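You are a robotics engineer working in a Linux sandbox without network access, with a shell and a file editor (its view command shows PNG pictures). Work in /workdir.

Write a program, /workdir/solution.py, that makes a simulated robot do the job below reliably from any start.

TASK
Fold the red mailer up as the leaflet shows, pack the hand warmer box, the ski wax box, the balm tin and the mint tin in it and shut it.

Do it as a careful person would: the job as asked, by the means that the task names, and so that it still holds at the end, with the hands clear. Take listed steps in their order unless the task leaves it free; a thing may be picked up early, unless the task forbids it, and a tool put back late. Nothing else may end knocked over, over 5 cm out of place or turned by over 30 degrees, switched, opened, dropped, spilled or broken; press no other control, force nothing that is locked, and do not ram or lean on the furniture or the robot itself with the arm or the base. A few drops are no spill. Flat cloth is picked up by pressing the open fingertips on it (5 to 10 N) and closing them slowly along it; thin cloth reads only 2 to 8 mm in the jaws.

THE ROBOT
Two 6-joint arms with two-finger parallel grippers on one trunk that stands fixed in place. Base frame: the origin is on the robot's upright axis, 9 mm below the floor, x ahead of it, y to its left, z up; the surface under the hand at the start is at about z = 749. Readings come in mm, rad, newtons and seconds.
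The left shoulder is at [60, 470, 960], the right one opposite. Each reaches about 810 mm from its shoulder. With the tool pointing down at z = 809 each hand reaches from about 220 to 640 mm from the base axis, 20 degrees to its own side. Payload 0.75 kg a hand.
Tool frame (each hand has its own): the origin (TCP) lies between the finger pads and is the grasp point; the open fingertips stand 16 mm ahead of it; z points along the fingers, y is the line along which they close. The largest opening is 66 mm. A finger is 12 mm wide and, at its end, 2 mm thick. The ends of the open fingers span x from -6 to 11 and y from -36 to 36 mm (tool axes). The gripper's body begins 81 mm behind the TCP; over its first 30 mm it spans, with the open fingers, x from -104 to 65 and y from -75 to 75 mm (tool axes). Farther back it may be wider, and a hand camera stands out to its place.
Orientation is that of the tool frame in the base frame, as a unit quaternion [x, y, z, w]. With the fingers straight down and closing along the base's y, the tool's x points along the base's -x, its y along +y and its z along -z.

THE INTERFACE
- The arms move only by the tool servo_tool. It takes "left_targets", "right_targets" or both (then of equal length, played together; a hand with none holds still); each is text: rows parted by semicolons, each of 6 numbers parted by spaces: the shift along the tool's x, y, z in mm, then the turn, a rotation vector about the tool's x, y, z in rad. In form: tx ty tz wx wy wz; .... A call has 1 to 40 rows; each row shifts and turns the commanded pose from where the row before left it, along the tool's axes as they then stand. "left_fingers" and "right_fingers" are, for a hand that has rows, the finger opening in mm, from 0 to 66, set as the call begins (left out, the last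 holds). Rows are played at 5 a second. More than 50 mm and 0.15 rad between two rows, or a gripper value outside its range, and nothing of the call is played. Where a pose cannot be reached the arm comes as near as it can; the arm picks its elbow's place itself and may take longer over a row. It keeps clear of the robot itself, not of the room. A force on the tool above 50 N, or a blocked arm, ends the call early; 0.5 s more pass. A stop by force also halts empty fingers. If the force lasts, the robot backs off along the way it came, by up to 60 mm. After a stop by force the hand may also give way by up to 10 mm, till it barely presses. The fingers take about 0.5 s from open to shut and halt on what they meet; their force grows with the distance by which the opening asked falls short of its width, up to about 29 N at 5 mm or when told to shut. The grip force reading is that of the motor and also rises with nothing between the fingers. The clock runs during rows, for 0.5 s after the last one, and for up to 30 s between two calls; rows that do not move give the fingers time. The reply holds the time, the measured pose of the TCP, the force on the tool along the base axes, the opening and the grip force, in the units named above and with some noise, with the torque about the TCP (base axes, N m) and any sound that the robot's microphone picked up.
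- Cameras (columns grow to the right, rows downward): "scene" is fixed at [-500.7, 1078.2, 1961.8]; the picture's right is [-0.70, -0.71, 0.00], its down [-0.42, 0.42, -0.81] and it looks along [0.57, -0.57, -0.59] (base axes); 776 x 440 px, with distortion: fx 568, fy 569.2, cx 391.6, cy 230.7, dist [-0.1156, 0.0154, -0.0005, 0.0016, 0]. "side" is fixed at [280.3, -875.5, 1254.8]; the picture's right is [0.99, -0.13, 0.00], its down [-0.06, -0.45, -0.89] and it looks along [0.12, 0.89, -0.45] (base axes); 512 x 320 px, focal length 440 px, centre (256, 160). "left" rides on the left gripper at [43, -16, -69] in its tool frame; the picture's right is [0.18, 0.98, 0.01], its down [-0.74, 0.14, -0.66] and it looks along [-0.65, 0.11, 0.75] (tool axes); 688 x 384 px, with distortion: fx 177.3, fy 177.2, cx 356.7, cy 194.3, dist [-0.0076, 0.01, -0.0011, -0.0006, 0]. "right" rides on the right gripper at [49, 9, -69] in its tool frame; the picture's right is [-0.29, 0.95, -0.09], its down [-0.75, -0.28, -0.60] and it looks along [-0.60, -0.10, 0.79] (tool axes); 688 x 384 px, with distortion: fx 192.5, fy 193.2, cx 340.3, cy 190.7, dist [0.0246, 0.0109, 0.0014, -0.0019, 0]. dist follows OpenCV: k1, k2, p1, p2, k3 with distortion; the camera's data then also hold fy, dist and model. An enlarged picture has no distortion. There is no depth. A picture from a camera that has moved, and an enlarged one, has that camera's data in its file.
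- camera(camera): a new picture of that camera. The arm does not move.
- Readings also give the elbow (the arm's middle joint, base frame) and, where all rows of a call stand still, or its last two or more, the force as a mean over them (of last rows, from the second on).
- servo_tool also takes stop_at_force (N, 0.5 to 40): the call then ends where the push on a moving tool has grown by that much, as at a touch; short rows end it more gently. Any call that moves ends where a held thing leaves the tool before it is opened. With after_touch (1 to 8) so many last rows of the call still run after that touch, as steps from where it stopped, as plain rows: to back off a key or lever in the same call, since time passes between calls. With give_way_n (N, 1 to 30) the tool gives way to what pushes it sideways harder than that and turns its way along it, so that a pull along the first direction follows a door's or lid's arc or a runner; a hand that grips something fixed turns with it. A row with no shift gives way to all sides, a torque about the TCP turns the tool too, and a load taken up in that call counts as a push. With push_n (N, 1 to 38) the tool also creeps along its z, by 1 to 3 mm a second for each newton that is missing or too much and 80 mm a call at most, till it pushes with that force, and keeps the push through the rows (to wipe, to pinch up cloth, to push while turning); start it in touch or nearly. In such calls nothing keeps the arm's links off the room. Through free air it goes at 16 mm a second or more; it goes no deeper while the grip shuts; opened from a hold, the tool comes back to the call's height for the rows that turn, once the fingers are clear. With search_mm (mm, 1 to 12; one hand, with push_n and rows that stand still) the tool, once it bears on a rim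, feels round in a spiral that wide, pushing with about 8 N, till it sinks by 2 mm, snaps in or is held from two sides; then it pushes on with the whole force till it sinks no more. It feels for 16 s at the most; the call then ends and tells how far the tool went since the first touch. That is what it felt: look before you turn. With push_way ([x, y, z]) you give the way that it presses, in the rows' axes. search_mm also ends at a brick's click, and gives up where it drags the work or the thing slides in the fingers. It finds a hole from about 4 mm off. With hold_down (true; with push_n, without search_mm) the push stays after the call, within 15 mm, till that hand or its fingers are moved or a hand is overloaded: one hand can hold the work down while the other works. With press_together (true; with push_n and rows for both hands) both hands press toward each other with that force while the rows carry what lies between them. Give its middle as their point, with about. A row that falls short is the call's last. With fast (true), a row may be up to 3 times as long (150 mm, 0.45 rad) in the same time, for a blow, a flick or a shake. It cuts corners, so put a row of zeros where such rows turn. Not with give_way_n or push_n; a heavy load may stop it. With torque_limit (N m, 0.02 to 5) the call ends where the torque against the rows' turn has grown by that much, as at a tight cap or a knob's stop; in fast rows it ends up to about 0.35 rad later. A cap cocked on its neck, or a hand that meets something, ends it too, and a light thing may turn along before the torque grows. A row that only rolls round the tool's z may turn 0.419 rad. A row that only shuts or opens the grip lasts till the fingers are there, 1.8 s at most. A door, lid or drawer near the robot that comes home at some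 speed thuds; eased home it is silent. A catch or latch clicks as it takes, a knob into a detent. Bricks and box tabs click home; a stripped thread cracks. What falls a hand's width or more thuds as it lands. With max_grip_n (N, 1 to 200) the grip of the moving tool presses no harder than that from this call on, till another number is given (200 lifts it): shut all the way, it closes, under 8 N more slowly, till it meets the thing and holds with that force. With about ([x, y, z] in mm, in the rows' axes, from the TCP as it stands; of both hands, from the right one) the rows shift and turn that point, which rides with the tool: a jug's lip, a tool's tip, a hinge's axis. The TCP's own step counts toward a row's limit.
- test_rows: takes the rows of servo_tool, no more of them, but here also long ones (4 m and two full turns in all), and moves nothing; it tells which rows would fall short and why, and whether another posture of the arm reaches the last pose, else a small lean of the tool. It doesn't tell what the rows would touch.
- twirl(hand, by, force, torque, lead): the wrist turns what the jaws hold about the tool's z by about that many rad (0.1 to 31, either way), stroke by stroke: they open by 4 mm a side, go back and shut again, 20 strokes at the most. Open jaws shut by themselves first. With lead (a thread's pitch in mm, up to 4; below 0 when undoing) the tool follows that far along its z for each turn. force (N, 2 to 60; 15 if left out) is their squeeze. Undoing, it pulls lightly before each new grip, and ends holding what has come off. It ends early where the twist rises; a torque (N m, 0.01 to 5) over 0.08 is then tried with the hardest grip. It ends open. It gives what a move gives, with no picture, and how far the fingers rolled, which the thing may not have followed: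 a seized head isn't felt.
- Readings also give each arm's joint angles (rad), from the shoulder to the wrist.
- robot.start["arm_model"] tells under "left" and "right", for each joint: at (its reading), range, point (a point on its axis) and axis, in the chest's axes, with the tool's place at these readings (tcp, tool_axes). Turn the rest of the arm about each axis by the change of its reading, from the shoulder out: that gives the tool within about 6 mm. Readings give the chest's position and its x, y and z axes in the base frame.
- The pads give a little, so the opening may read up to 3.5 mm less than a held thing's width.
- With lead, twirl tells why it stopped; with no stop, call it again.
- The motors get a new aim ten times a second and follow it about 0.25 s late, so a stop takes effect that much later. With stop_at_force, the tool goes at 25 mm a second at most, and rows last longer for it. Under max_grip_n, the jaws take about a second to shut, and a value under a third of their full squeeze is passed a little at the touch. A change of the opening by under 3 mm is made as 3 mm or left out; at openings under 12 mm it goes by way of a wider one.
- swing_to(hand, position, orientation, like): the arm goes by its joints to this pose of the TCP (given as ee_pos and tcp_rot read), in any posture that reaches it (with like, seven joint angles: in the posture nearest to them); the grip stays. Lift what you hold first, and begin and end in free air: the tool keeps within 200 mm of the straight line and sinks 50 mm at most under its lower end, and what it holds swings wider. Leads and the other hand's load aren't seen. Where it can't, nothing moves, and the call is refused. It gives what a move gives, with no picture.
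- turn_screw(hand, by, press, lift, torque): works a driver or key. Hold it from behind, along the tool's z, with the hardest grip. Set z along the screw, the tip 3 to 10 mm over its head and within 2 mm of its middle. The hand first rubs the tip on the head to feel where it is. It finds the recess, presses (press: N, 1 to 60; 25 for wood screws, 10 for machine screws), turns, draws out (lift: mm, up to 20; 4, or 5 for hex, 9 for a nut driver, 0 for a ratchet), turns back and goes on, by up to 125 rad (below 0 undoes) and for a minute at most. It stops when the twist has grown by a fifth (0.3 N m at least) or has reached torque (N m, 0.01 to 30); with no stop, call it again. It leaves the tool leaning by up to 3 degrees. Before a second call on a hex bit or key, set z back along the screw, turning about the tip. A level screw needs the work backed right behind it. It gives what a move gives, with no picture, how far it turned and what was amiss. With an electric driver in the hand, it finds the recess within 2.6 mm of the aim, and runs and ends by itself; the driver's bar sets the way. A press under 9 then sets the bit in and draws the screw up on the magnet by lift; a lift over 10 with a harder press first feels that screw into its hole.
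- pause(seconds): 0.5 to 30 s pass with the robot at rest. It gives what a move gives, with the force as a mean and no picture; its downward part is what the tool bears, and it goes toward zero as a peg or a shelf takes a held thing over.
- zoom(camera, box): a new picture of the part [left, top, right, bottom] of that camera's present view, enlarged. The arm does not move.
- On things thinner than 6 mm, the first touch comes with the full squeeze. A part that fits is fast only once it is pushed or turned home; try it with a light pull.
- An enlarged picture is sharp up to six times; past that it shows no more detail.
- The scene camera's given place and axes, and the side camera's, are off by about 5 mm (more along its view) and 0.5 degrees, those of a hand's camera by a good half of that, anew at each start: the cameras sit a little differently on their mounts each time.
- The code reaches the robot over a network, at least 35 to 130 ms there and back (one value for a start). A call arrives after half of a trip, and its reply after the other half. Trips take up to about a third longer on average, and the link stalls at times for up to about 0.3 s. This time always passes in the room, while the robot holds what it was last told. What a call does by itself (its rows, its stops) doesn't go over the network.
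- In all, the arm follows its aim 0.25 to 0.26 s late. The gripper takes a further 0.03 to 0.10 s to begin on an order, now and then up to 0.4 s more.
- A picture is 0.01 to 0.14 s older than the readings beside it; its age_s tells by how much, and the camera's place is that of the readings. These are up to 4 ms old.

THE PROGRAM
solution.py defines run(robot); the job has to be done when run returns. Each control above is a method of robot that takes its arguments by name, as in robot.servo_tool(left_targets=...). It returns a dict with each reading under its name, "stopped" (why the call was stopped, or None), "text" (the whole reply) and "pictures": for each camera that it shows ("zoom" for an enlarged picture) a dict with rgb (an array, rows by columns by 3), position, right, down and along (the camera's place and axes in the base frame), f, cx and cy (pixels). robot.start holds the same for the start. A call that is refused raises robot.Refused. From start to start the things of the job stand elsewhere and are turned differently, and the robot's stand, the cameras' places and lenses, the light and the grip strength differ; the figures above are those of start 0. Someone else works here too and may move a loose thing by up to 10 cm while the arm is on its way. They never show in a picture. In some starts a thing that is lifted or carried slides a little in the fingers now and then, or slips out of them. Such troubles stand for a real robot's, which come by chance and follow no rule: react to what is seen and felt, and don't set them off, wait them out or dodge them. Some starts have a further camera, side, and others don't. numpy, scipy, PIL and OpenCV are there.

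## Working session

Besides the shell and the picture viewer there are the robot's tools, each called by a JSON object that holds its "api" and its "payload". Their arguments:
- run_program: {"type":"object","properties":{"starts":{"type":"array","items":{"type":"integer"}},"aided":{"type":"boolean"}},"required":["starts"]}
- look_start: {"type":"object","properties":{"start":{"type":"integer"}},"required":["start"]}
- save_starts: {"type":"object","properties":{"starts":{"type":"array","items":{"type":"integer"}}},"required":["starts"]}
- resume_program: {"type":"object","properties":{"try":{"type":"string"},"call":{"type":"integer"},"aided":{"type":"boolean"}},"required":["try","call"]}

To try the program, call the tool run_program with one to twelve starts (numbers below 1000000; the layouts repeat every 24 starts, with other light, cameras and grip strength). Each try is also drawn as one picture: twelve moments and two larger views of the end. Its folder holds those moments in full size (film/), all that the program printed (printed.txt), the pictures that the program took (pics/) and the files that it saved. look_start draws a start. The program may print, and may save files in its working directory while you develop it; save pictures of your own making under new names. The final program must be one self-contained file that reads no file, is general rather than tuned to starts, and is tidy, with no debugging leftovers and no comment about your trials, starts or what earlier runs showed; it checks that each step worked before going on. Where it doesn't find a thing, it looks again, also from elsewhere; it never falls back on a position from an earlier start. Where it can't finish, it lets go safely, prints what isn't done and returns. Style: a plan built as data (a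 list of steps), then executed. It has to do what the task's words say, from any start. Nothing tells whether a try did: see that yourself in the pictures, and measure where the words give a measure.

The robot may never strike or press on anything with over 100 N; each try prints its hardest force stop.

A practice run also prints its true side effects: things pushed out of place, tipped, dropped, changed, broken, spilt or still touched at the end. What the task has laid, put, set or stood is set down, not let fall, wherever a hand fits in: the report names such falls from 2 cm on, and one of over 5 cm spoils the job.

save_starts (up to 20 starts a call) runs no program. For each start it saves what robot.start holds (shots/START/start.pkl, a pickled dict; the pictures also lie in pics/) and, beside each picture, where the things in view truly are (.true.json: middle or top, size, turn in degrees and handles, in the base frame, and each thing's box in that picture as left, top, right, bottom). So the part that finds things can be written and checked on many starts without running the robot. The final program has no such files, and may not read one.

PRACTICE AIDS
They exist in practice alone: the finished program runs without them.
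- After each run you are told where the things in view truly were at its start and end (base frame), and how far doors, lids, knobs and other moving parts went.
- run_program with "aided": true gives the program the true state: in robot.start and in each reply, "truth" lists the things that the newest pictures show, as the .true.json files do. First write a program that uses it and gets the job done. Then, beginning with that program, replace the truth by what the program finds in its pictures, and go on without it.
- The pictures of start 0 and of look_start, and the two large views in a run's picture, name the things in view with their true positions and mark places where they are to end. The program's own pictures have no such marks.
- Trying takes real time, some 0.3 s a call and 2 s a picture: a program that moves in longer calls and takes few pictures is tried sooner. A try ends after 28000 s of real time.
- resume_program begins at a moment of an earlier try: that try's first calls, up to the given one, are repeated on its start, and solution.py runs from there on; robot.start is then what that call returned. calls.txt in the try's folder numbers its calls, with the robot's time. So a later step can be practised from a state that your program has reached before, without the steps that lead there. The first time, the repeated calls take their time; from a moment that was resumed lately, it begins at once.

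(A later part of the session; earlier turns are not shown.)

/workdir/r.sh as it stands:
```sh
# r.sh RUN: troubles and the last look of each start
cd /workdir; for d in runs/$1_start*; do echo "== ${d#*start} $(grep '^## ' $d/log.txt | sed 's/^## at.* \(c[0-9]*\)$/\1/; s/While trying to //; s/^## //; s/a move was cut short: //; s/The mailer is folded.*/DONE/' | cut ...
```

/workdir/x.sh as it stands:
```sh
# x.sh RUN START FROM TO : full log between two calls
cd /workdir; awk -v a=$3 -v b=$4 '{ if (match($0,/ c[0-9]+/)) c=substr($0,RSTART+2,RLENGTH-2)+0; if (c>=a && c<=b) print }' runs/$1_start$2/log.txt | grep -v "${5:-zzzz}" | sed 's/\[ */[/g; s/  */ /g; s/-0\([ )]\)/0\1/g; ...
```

View /workdir/runs/094_start109/film.png

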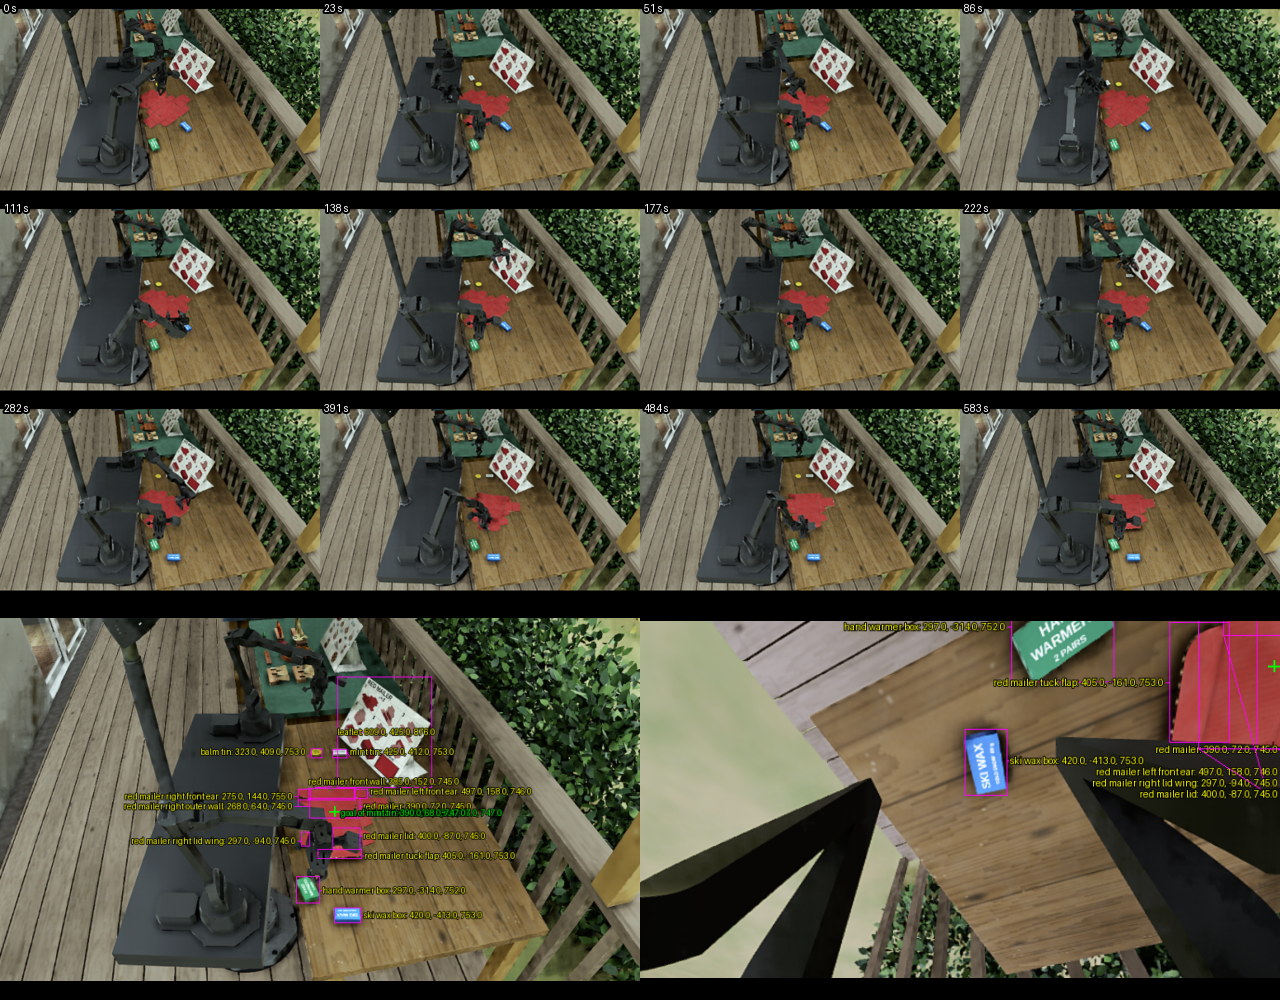

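{"api": "run_program", "payload": {"starts": [109,106], "aided": true}}

```text
start 109: the program ran to its end; ended at 1703 s after 957 calls; force stops 0; side effects: none; picture: runs/095_start109/film.png
truly, at the start (base frame, mm): red mailer middle [399.0, 8.0, 745.0], turned 43.0 degrees; hand warmer box middle [297.0, -314.0, 752.0], turned 112.0 degrees; red mailer inside top [396.0, 11.0, 747.0], turned 43.0 degrees; ski wax box middle [517.0, -161.0, 753.0], turned 125.0 degrees; balm tin middle [326.0, 296.0, 753.0], turned -17.0 degrees; mint tin middle [264.0, 383.0, 753.0], turned -67.0 degrees; red mailer lid middle [290.0, 125.0, 745.0], turned to -0.0 degrees (shut 90.0, open 0.0); red mailer right lid wing middle [365.0, 195.0, 745.0], turned to 0.0 degrees (shut 90.0, open 0.0); red mailer left front ear middle [371.0, -126.0, 745.0], turned to -0.0 degrees (shut 90.0, open 0.0); red mailer tuck flap middle [238.0, 179.0, 745.0], turned to -0.0 degrees (shut 90.0, open 0.0); red mailer left outer wall middle [310.0, -75.0, 745.0], turned to -0.0 degrees (shut 90.0, open 0.0); red mailer left wall top middle [286.0, -98.0, 745.0], turned to -0.0 degrees (shut 90.0, open 0.0); red mailer back wall middle [344.0, 67.0, 745.0], turned to -0.0 degrees (shut 90.0, open 0.0); red mailer left inner wall middle [263.0, -119.0, 745.0], turned to -0.0 degrees (shut 90.0, open 0.0); red mailer right back ear middle [427.0, 143.0, 745.0], turned to 0.0 degrees (shut 90.0, open 0.0); red mailer left back ear middle [263.0, -11.0, 745.0], turned to 0.0 degrees (shut 90.0, open 0.0)
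truly, at the end (base frame, mm): red mailer middle [457.0, -69.0, 745.0], turned -110.0 degrees; hand warmer box middle [473.0, -45.0, 755.0], turned 160.0 degrees; red mailer inside top [460.0, -71.0, 747.0], turned -110.0 degrees; ski wax box middle [454.0, -103.0, 756.0], turned -20.0 degrees; balm tin middle [472.0, -46.0, 773.0], turned -28.0 degrees; mint tin middle [450.0, -102.0, 775.0], turned 160.0 degrees; leaflet middle [609.0, 425.0, 876.0], turned -60.0 degrees; red mailer right wall top middle [425.0, -154.0, 803.0], turned to 93.6 degrees (shut 90.0, open 0.0); red mailer right outer wall middle [424.0, -157.0, 774.0], turned to 89.5 degrees (shut 90.0, open 0.0); red mailer right front ear middle [398.0, -144.0, 773.0], turned to 89.4 degrees (shut 90.0, open 0.0); red mailer right back ear middle [452.0, -164.0, 772.0], turned to 89.5 degrees (shut 90.0, open 0.0); red mailer right inner wall middle [427.0, -150.0, 775.0], turned to 85.7 degrees (shut 90.0, open 0.0); red mailer right lid wing middle [429.0, -147.0, 780.0], turned to 88.9 degrees (shut 90.0, open 0.0); red mailer lid middle [457.0, -69.0, 801.0], turned to 91.3 degrees (shut 90.0, open 0.0); red mailer back wall middle [504.0, -87.0, 774.0], turned to 91.3 degrees (shut 90.0, open 0.0); red mailer front wall middle [408.0, -51.0, 774.0], turned to 89.1 degrees (shut 90.0, open 0.0)
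truly, parts that move: red mailer lid turns from 90 (shut) to 0 (open) degrees: -0 at the start, -1.2 to 91.4 on the way, 91.3 at the end; red mailer right lid wing turns from 90 (shut) to 0 (open) degrees: 0 at the start, 0 to 111.2 on the way, 88.9 at the end; red mailer left front ear turns from 90 (shut) to 0 (open) degrees: -0 at the start, -21.7 to 146.2 on the way, 89.4 at the end; red mailer tuck flap turns from 90 (shut) to 0 (open) degrees: -0 at the start, -0 to 122.5 on the way, 88.2 at the end; red mailer left outer wall turns from 90 (shut) to 0 (open) degrees: -0 at the start, -0 to 90.4 on the way, 89.6 at the end; red mailer left wall top turns from 90 (shut) to 0 (open) degrees: -0 at the start, -0 to 99.6 on the way, 94.9 at the end; red mailer back wall turns from 90 (shut) to 0 (open) degrees: -0 at the start, -0.1 to 136.3 on the way, 91.3 at the end; red mailer left inner wall turns from 90 (shut) to 0 (open) degrees: -0 at the start, -0 to 109.1 on the way, 85.5 at the end

start 106: the program ran to its end; ended at 1834 s after 1040 calls; force stops 0; side effects: none; picture: runs/095_start106/film.png
truly, at the start (base frame, mm): red mailer middle [364.0, -8.0, 745.0], turned -80.0 degrees; hand warmer box middle [419.0, 312.0, 752.0], turned -8.0 degrees; red mailer inside top [368.0, -7.0, 746.0], turned -80.0 degrees; ski wax box middle [263.0, -281.0, 752.0], turned -171.0 degrees; balm tin middle [536.0, -197.0, 752.0], turned 129.0 degrees; mint tin middle [465.0, 210.0, 752.0], turned 79.0 degrees; red mailer right front ear middle [306.0, -133.0, 745.0], turned to -0.0 degrees (shut 90.0, open 0.0); red mailer right outer wall middle [386.0, -128.0, 745.0], turned to -0.0 degrees (shut 90.0, open 0.0); red mailer right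 wall top middle [392.0, -160.0, 745.0], turned to -0.0 degrees (shut 90.0, open 0.0); red mailer right inner wall middle [397.0, -191.0, 745.0], turned to -0.0 degrees (shut 90.0, open 0.0); red mailer front wall middle [285.0, -22.0, 745.0], turned to 0.0 degrees (shut 90.0, open 0.0); red mailer right back ear middle [462.0, -104.0, 745.0], turned to 0.0 degrees (shut 90.0, open 0.0); red mailer back wall middle [443.0, 7.0, 745.0], turned to -0.0 degrees (shut 90.0, open 0.0); red mailer left front ear middle [265.0, 88.0, 745.0], turned to -0.0 degrees (shut 90.0, open 0.0); red mailer left outer wall middle [341.0, 113.0, 745.0], turned to -0.0 degrees (shut 90.0, open 0.0); red mailer left wall top middle [336.0, 145.0, 745.0], turned to -0.0 degrees (shut 90.0, open 0.0)
truly, at the end (base frame, mm): red mailer middle [435.0, -48.0, 745.0], turned -112.0 degrees; hand warmer box middle [451.0, -24.0, 755.0], turned -22.0 degrees; red mailer inside top [439.0, -50.0, 746.0], turned -112.0 degrees; ski wax box middle [430.0, -78.0, 755.0], turned 156.0 degrees; balm tin middle [451.0, -20.0, 773.0], turned 19.0 degrees; mint tin middle [427.0, -70.0, 773.0], turned -24.0 degrees; red mailer right wall top middle [402.0, -132.0, 803.0], turned to 92.6 degrees (shut 90.0, open 0.0); red mailer right outer wall middle [401.0, -135.0, 774.0], turned to 89.5 degrees (shut 90.0, open 0.0); red mailer right back ear middle [428.0, -143.0, 772.0], turned to 89.5 degrees (shut 90.0, open 0.0); red mailer right inner wall middle [403.0, -129.0, 774.0], turned to 86.7 degrees (shut 90.0, open 0.0); red mailer right lid wing middle [406.0, -125.0, 779.0], turned to 88.9 degrees (shut 90.0, open 0.0); red mailer right front ear middle [374.0, -121.0, 773.0], turned to 89.4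 degrees (shut 90.0, open 0.0); red mailer lid middle [436.0, -49.0, 800.0], turned to 91.3 degrees (shut 90.0, open 0.0); red mailer back wall middle [483.0, -67.0, 774.0], turned to 91.3 degrees (shut 90.0, open 0.0); red mailer tuck flap middle [390.0, -30.0, 772.0], turned to 88.2 degrees (shut 90.0, open 0.0); red mailer front wall middle [387.0, -29.0, 773.0], turned to 89.1 degrees (shut 90.0, open 0.0)
truly, parts that move: red mailer right front ear turns from 90 (shut) to 0 (open) degrees: -0 at the start, -23.9 to 145.1 on the way, 89.4 at the end; red mailer right outer wall turns from 90 (shut) to 0 (open) degrees: -0 at the start, -2.4 to 90.5 on the way, 89.5 at the end; red mailer right wall top turns from 90 (shut) to 0 (open) degrees: -0 at the start, -0 to 102.9 on the way, 92.6 at the end; red mailer right inner wall turns from 90 (shut) to 0 (open) degrees: -0 at the start, -0 to 107.8 on the way, 86.7 at the end; red mailer front wall turns from 90 (shut) to 0 (open) degrees: 0 at the start, 0 to 146.2 on the way, 89.1 at the end; red mailer right back ear turns from 90 (shut) to 0 (open) degrees: 0 at the start, -0.9 to 133.8 on the way, 89.5 at the end; red mailer back wall turns from 90 (shut) to 0 (open) degrees: -0 at the start, -0 to 136 on the way, 91.3 at the end; red mailer left front ear turns from 90 (shut) to 0 (open) degrees: -0 at the start, -22.5 to 146.7 on the way, 89.4 at the end
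```

```bash
cd /workdir && ./r.sh 095 | cut -c1-700; ./x.sh 095 109 0 330 "glance\|crank c[0-9]* [lr] \|carry" | cut -c1-150 | head -60
```

```text
== 106 clear the middle of the table: the hand warmer box has been moved.;c121;DONE; | shut c1038 t1826 v147:3 cpu4 (442 -51 -112) d2,0,0 lid=90 tuck=90 w+=88 w-=92/89
== 109 DONE; | shut c956 t1700 v147:2 cpu1 (451 -67 -110) d1,-2,-1 lid=82/91 tuck=90 w+=88 t-=90/95 w-=88
# cal [-4.9 2.2 0.5]
 spot WAX 1 [0.2 -0.8] [0.5 1. ] 0
 spot balm 1 [2. -1.1] [-0.9 -0.9] -29
 spot HW 12 [0.3 -0. ] [0. -0.5] 0
 spot mint 1 [2. -2.] [-0.5 -0.5] 0
 spot HW 1 [0.1 0.5] [0.5 -0.5] 0
 mis v46 HW [0. 0.] [-0.2 -0.4 8.4] 0
 moved HW [423.0, -412.0, 787.0] 0.0 0 in box [-268.9 -323.5 43.4]
 moved HW [422.0, -413.0, 762.0] -1.0 0 in box [-270.3 -323.6 18.4]
 moved HW [422.0, -413.0, 753.0] -1.0 0 in box [-270.3 -323.6 9.4]
 spot balm 1 [2.4 -0.5] [-0.3 -0.3] 56
 mis v48 balm [0. 0.] [1.9 1.6 9.4] 0
 moved balm [423.0, 408.0, 787.0] 63.0 0 in box [290.4 276.2 43.4]
 moved balm [425.0, 408.0, 762.0] 64.0 0 in box [291.8 274.8 18.4]
 moved balm [425.0, 408.0, 753.0] 64.0 0 in box [291.8 274.8 9.4]
 spot WAX 1 [0.3 -1.2] [0.5 0.5] 0
 mis v50 WAX [0. 0.] [0.4 1.2 9.4] 0
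 moved WAX [542.0, -413.0, 790.0] 180.0 0 in box [-182.5 -405.4 46.4]
 moved WAX [541.0, -414.0, 764.0] 180.0 0 in box [-184. -405.5 20.4]
 moved WAX [541.0, -414.0, 754.0] 180.0 0 in box [-184. -405.5 10.4]
 TEXT ['stopped in row 2 (left hand): the held thing left the tool']
# crank c221 t316 v52:2 cpu1 (389 7 43) d0,0,0 fe+=24
 pinch c228 l -1,1,-2 w26.0 
 pinch c229 l 1,-1,0 w1.6 d-3,-2,2 fe+=49
 lead_ c230 l 0,-4,3 w1.6 d-26,74,-75 
 fold c231 l 0,-3,2 w25.6 d-26,74,-75 fe+=31
 fold c232 l 0,-2,2 w25.6 d-25,73,-76 fe+=25
# shift c240 t353 v55:2 cpu1 (441 65 119) d-1,0,-1 fe+=25
 pinch c247 l 1,1,-1 w25.6 
 pinch c248 l -1,0,2 w1.6 fe+=48
 lead_ c249 l -2,0,0 w1.6 d-11,9,-54 
 fold c250 l -2,-1,0 w26.0 d-11,9,-54 fe+=31
 fold c251 l -1,1,1 w25.6 d-11,9,-54 fe+=25
# shift c260 t389 v58:2 cpu1 (433 73 172) d-1,1,0 fe+=27
 pinch c266 l 2,-1,-2 w25.6 
 pinch c267 l -1,0,2 w1.6 fe+=49
 lead_ c268 l 0,0,-1 w1.6 d25,-73,-36 
 fold c269 l 0,0,-1 w26.0 d25,-74,-36 fe+=31
 fold c270 l 0,0,-1 w25.6 d26,-73,-36 fe+=25
# shift c279 t424 v61:2 cpu1 (490 20 -152) d1,1,0 fe+=26
 pinch c285 r 1,0,-2 w26.4 
 pinch c286 r 0,-1,1 w1.6 fe+=49
 lead_ c287 r -1,0,0 w1.6 d-16,69,-79 
 fold c288 r -1,0,-2 w26.0 d-16,69,-79 fe+=31
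 fold c289 r 1,-1,0 w25.6 d-15,70,-79 fe+=25
# shift c298 t461 v64:2 cpu1 (428 -15 -73) d1,1,0 fe+=26
 pinch c304 r 0,0,-1 w25.6 
 pinch c305 r -1,1,3 w1.6 fe+=59
 lead_ c306 r 0,1,2 w2.0 F=37 fe+=29
 lead_ c307 r -1,2,3 w2.0 F=92 fe+=-1
 lead_ c309 r -1,0,2 w1.6 F=59 fe+=9
 fold c310 r 1,0,1 w25.6 F=53
 fold c311 r 0,1,0 w25.6 
# lead_by_ear c321 t508 v67:2 cpu1 (428 -13 -72) d1,1,0 F=53 fe+=10
 pinch c328 r 1,0,-1 w25.6 
 pinch c329 r 0,0,-1 w2.0 
 lead_ c330 r -1,1,0 w2.4 F=88
```

```bash
cd /workdir && ls && wc -l src/* && cat mk.sh
```

```text
__pycache__
exp
f2.sh
f24.sh
final_v1.py
l.sh
last
mk.sh
pics
r.sh
runs
shots
solution.py
src
src_old
src_v1
src_v2
src_v3
src_v4
src_v5
src_v6
src_v7
src_v8
start0
t.sh
tools
v.sh
w.sh
x.sh
y.sh
   131 src/10_kin.py
   118 src/20_model.py
    74 src/25_grips.py
   108 src/30_arms.py
   239 src/35_rig.py
   119 src/40_views.py
   284 src/45_sight.py
   242 src/50_survey.py
   100 src/55_mover.py
   215 src/57_handler.py
   190 src/60_folds.py
   205 src/65_packer.py
    51 src/70_plan.py
  2076 total
#!/bin/bash
cd /workdir; for f in src/*.py "$@"; do cat $f; printf '\n\n'; done > solution.py; python3 -m py_compile solution.py
```

```bash
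cd /workdir && cat src/50_survey.py
```

```text
# ---------------------------------------------------------------- the table, the leaflet's stand and the things to pack

class Good:
    """A thing to pack. Its frame lies under its middle, x across it and y along it."""
    height = 17.5

    def __init__(self, name, colour, width, length):
        self.name, self.colour, self.usual = name, colour, vec(width, length)
        self.size, self.round = self.usual, width == length
        self.pose = None             # on the table
        self.seat = None             # in the mailer's frame, once it is packed
        self.tones = None            # less those of the table

    def points(self):
        outline = vec((-1, -1), (1, -1), (1, 1), (-1, 1)) * self.size / 2
        points = spread(outline, 8.0) * (1, 1, 0)
        if self.round:
            points /= np.maximum(1, np.linalg.norm(points, axis=1, keepdims=True) / (self.size[0] / 2))
        return points + EZ * self.height

    def resemblance(self, tones):
        """How much nearer each pixel is to this thing's tones or its white letters (1) than to the table's (-1)."""
        def distance(by):
            return np.linalg.norm(by - 0.75 * by.mean(-1, keepdims=True), axis=-1)

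        nearer = (distance(tones) - distance(tones - self.tones)) / distance(self.tones)
        return np.maximum(np.clip(4 * nearer, -1, 1), likeness(tones, "white"))


def best_run(values):
    """The run of neighbours with the greatest sum in any row: that sum, the row, and where the run begins and ends."""
    total = np.pad(np.cumsum(np.atleast_2d(values), 1), ((0, 0), (1, 0)))
    gain = total - np.minimum.accumulate(total, 1)
    row, end = np.unravel_index(gain.argmax(), gain.shape)
    return gain[row, end], row, total[row, :end + 1].argmin(), end


def grid(frame, us, vs):
    return apply(frame, block(us, vs, (0,))).reshape(len(us), len(vs), 3)


def likeness(tones, colour):
    """How much each pixel speaks for a colour (1) or against it (-1), from its tones less those of the table."""
    red, green, blue = np.moveaxis(tones, -1, 0)
    margins = {"green": (green - red - 0.5, green - blue + 0.2, green + 0.5),
               "blue": (green - red - 0.35, blue - green - 0.35, blue - 0.3),
               "yellow": (green - blue - 0.25, red - green + 0.75, green - 0.4),
               "white": (blue - 0.9, green - 0.8, red - 0.5),
               "table": (0.3 - abs(green - red), 0.3 - abs(blue - green), 0.8 - abs(green + 0.15))}[colour]
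    return np.clip(np.min(margins, 0) * 5, -1, 1)


def consensus(maps):
    return np.nansum(maps, 0) / (np.isfinite(maps).sum(0) + 0.5)


class Surveyor(Sight):
    """Maps where the table is free and finds the things to pack."""

    def __init__(self, robot):
        super().__init__(robot)
        self.goods = [Good("hand warmer box", "green", 50, 85), Good("ski wax box", "blue", 42, 80),
                      Good("balm tin", "yellow", 50, 50), Good("mint tin", "white", 41, 61)]
        self.stand = NOTHING         # points on the leaflet's stand
        self.unsure = None           # points at the table's height that did not look like table

    def mind_things(self, but=None):
        """From now on keep clear of the stand and of the goods on the table."""
        self.things = np.vstack([self.stand] + [apply(good.pose, good.points()) for good in self.goods
                                                if good is not but and good.pose is not None])

    def from_above(self, view, points):
        """The tones in a view at these points less those of the table; nan where the view does not show them."""
        def tones(at):
            local = apply(inv(camera), at)
            pixels = view.pixels(local)
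            shown = (view.sample(view.clear, pixels) > 0) & (local[..., 2] > 20)
            shown &= camera[2, 3] - at[..., 2] > 0.4 * np.linalg.norm(local, axis=-1)
            return np.where(shown[..., None], tone(view.sample(view.rgb, pixels)), np.nan)

        camera = self.camera(view)
        if view.plain is None:
            around = tones(grid(self.placed(0, 0, 0), range(330, 650, 8), range(-450, 450, 8))).reshape(-1, 3)
            view.plain = self.table_tones(view, around)
        return tones(points) - view.plain

    def table_tones(self, view, tones):
        tones = tones[abs(tones[..., 0] - tones[..., 1] - self.redness[view.hand][0]) < 0.3]
        return np.percentile(tones, 45, axis=0) if len(tones) > 40 else np.nan

    def find_line(self, views, angles, us, measure):
        """The straight edge on the table that measures the most: a frame at its right end, with x across it."""
        best, vs = (4.0, None), np.arange(-600, 800, 12)
        for angle in angles:
            frame = self.placed(0, 0, angle)
            points = grid(frame, us, vs)
            tones = np.array([self.from_above(view, points) for view in views])
            tones[:, blank_cover(apply(inv(self.box), points)[..., :2], 8)] = np.nan
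            steps = (tones[:, 3:] + tones[:, 2:-1] - tones[:, 1:-2] - tones[:, :-3]) / 2
            score, row, begin, _ = best_run(consensus(measure(*np.moveaxis(steps, -1, 0))))
            if score > best[0]:
                best = (score, frame @ pose(p=(np.mean(us[row + 1:row + 3]), vs[begin], 0)))
        return best[1]

    def look_round(self):
        """Pictures of the whole table within reach."""
        views = []
        for hand in HANDS:
            self.withdraw(OTHER[hand])
            for x, y in ((280, 120), (320, 420), (520, 420), (580, 150)):
                target = vec(x, SIDE[hand] * y, self.table)
                views.append(self.look_down(hand, target, 160, self.outlooks(hand, target, 40, 50, (280, 430))))
        return views

    def look_down(self, hand, target, radius, outlooks):
        """Take the picture that shows the most of the table round a point, and the most nearly from above."""
        ground = target + block(*[np.linspace(-radius, radius, 9)] * 2, (0,))

        def worth(view):
            camera = self.camera(view)
            shown = view.sample(view.clear, view.pixels(apply(inv(camera), ground))).mean()
            return 10 * shown - 5 * math.acos(unit(camera[:3, 3] - target)[2])

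        return self.visit(hand, outlooks, worth)

    def map_table(self, views):
        """Find the table's near edge, the foot of the leaflet's stand, and where the table is bare."""
        edge = self.find_line(views, range(-20, 21, 2), np.arange(140, 400, 6), lambda red, green, blue: np.minimum(
            abs(red + green + blue) / 3 + 2 * abs(red - green), 0.5) - 0.12)
        self.edge = self.placed(170, 0, 0) if edge is None else edge
        self.edge = self.edge @ pose(p=EX * min(0, self.on_table(self.box[:3, 3]) - 50))
        foot = self.find_line(views, range(-40, 41, 2), np.arange(380, 900, 6),
                              lambda red, green, blue: np.clip(blue, -0.2, 0.7) - 0.3)
        if foot is not None:
            board = block((0,), range(-10, 471, 16), range(0, 300, 18))
            rail = block(range(0, 220, 10), (-10,), (3,))
            self.stand = apply(foot, np.vstack([board + 0.5 * board[:, 2:] * EX, rail]))
            self.screens = [apply(foot, [(z / 2, y, z) for y in (-10, 470) for z in (10, 300)])]
        ground = grid(self.placed(0, 0, 0), range(150, 750, 8), range(-600, 600, 8))
        bare = consensus([likeness(self.from_above(view, ground), "table") for view in views])
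        bare[blank_cover(apply(inv(self.box), ground)[..., :2], 8)] = 1
        for good in self.goods:
            bare[np.linalg.norm(ground - good.pose[:3, 3], axis=-1) < 65] = 1
        self.unsure = cKDTree(np.vstack([ground[cv2.blur(bare, (5, 5)) < 0.1], ground[0]]))

    def find_goods(self, views):
        """Find roughly where the things that are still to be packed lie."""
        ground = grid(self.placed(0, 0, 0), range(150, 780, 4), range(-680, 680, 4))
        tones = np.array([self.from_above(view, ground + EZ * Good.height) for view in views])
        setting = 0.6 * cv2.blur(consensus(likeness(tones, "table")), (37, 37))
        for good in self.goods:
            if good.seat is None:
                alike = consensus(likeness(tones, good.colour))
                score = cv2.GaussianBlur(alike, (0, 0), 3) - cv2.blur(np.maximum(alike + 0.6, 0), (45, 45)) + setting
                if score.max() < -0.3:
                    raise Trouble("the %s is not in sight" % good.name)
                good.pose = pose(p=ground[np.unravel_index(score.argmax(), score.shape)])
                setting[np.linalg.norm(ground - good.pose[:3, 3], axis=-1) < 40] = -9

    def surroundings(self, view, place):
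        """Level points round a place; the view's tones are taken against the table there from now on."""
        ground, view.plain = grid(place, *[np.arange(-150, 151, 2.0)] * 2), 0
        view.plain = self.table_tones(view, self.from_above(view, ground)[apply(inv(self.edge), ground)[..., 0] > 10])
        return ground

    def outline(self, view, good):
        """Find a thing near its last place in a view from above and fit its outline; tell whether it was found."""
        ground, near = self.surroundings(view, raised(good.pose, good.height)), np.arange(-64, 64.1, 0.5)
        tones = self.from_above(view, ground)
        alike = np.nan_to_num(likeness(tones, good.colour), nan=-0.7)
        ring = np.abs(np.hypot(*np.mgrid[-70:71:2, -70:71:2]) - good.usual[1] / 2 - 20) < 7
        foreign = 2.5 * (alike > 0) + 0.4 * ~(likeness(tones, "table") > 0)
        score = cv2.GaussianBlur(alike, (0, 0), 7) - cv2.blur(alike, (81, 81))
        score -= cv2.filter2D(foreign, -1, ring / ring.sum())
        for colour in {"green", "blue", "yellow"} - {good.colour}:
            score -= 4 * cv2.blur((likeness(tones, colour) > 0.7) * 1.0, (23, 23))
        score -= np.linalg.norm(ground - good.pose[:3, 3], axis=-1) / 500
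        score[apply(inv(self.edge), ground)[..., 0] < 0] = -9
        middle = ground[np.unravel_index(score.argmax(), score.shape)]

        def rectangle(angle):
            frame = pose(turn(EZ, angle), middle)
            patch = self.from_above(view, grid(frame, near, near))
            own = np.nan_to_num(np.maximum(likeness(patch, good.colour), likeness(patch, "white")), nan=-0.3)
            for colour in {"green", "blue", "yellow"} - {good.colour}:
                own[likeness(patch, colour) > 0.7] = -1
            along = slice(88, 168)
            for _ in range(3):
                across = slice(*best_run(own[:, along].sum(1))[2:])
                total, _, *ends = best_run(own[across].sum(0))
                along = slice(*ends)
            ends = near[0] - 0.25 + 0.5 * vec((across.start, along.start), (across.stop, along.stop))
            size = (ends[1] - ends[0]) / (0.894 if good.round else 1)
            return total - 5 * (size[0] > size[1]) * total, angle, frame @ pose(p=(*ends.mean(0), -good.height)), size

        best = max(map(rectangle, range(0, 180, 10)), key=lambda fit: fit[0])
        _, _, place, size = max(map(rectangle, range(best[1] - 6, best[1] + 7)), key=lambda fit: fit[0])
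        if score.max() > 0.15:
            good.pose = place
        if score.max() < 0.15 or np.abs(size / good.usual - 1).max() > 0.17:
            return False
        good.size = np.full(2, size.max()) if good.round else size
        good.tones = np.nanmedian(self.from_above(view, apply(place, good.points() * (0.8, 0.85, 1))), axis=0)
        return True

    def spot(self, good):
        """Find just how a thing lies; where it is not, look from higher up, and then all round."""
        for k, height in enumerate((200, 330, 200, 200, 330, 200, 240)):
            if k == 3:
                self.find_goods(self.look_round())
            hand, target = HANDS[int(good.pose[1, 3] < 0)], apply(good.pose, EZ * good.height)
            self.withdraw(OTHER[hand])
            outlooks = (self.outlooks(hand, target, 40, 30, (height - 20, height + 30), 14)
                        or self.outlooks(hand, target, 40, 30, (height - 40, height + 80), 40))
            view = self.look_down(hand, target, 50 if height < 300 else 140, outlooks)
            if self.outline(view, good) and height < 300 and np.linalg.norm(good.pose[:2, 3] - target[:2]) < 35:
                self.mind_things()
                return
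        raise Trouble("the %s cannot be made out" % good.name)

    def misplacement(self, hand, good, place):
        """How far a thing right under a hand's camera is from where it should be; nan if it is not there at all."""
        self.wait()
        view, near = self.photograph(hand), np.arange(-70, 71)
        self.surroundings(view, raised(place, good.height))
        own = np.nan_to_num(good.resemblance(self.from_above(view, grid(raised(place, good.height), near, near))))
        shifts = np.dstack(np.mgrid[-50:51, -50:51])
        shape = np.float32(np.linalg.norm(shifts / good.size, 2 if good.round else np.inf, -1) < 0.5)
        shifts = shifts[30:-30, 30:-30]
        score = cv2.matchTemplate(np.float32(own), shape, cv2.TM_CCORR) - 12 * np.linalg.norm(shifts, axis=-1)
        best = np.unravel_index(score.argmax(), score.shape)
        return place[:3, :2] @ shifts[best] * (1 if score[best] > -0.05 * shape.sum() else np.nan)

    def survey(self):
        """Learn the arms' errors and where everything is."""
        self.find_blank(self.robot.start["pictures"])
        views = self.calibrate()[::2] + self.look_round()
        self.find_goods(views)
        self.map_table(views)
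        self.mind_things()
        for good in sorted(self.goods, key=lambda good: good.pose[1, 3]):
            self.spot(good)
```

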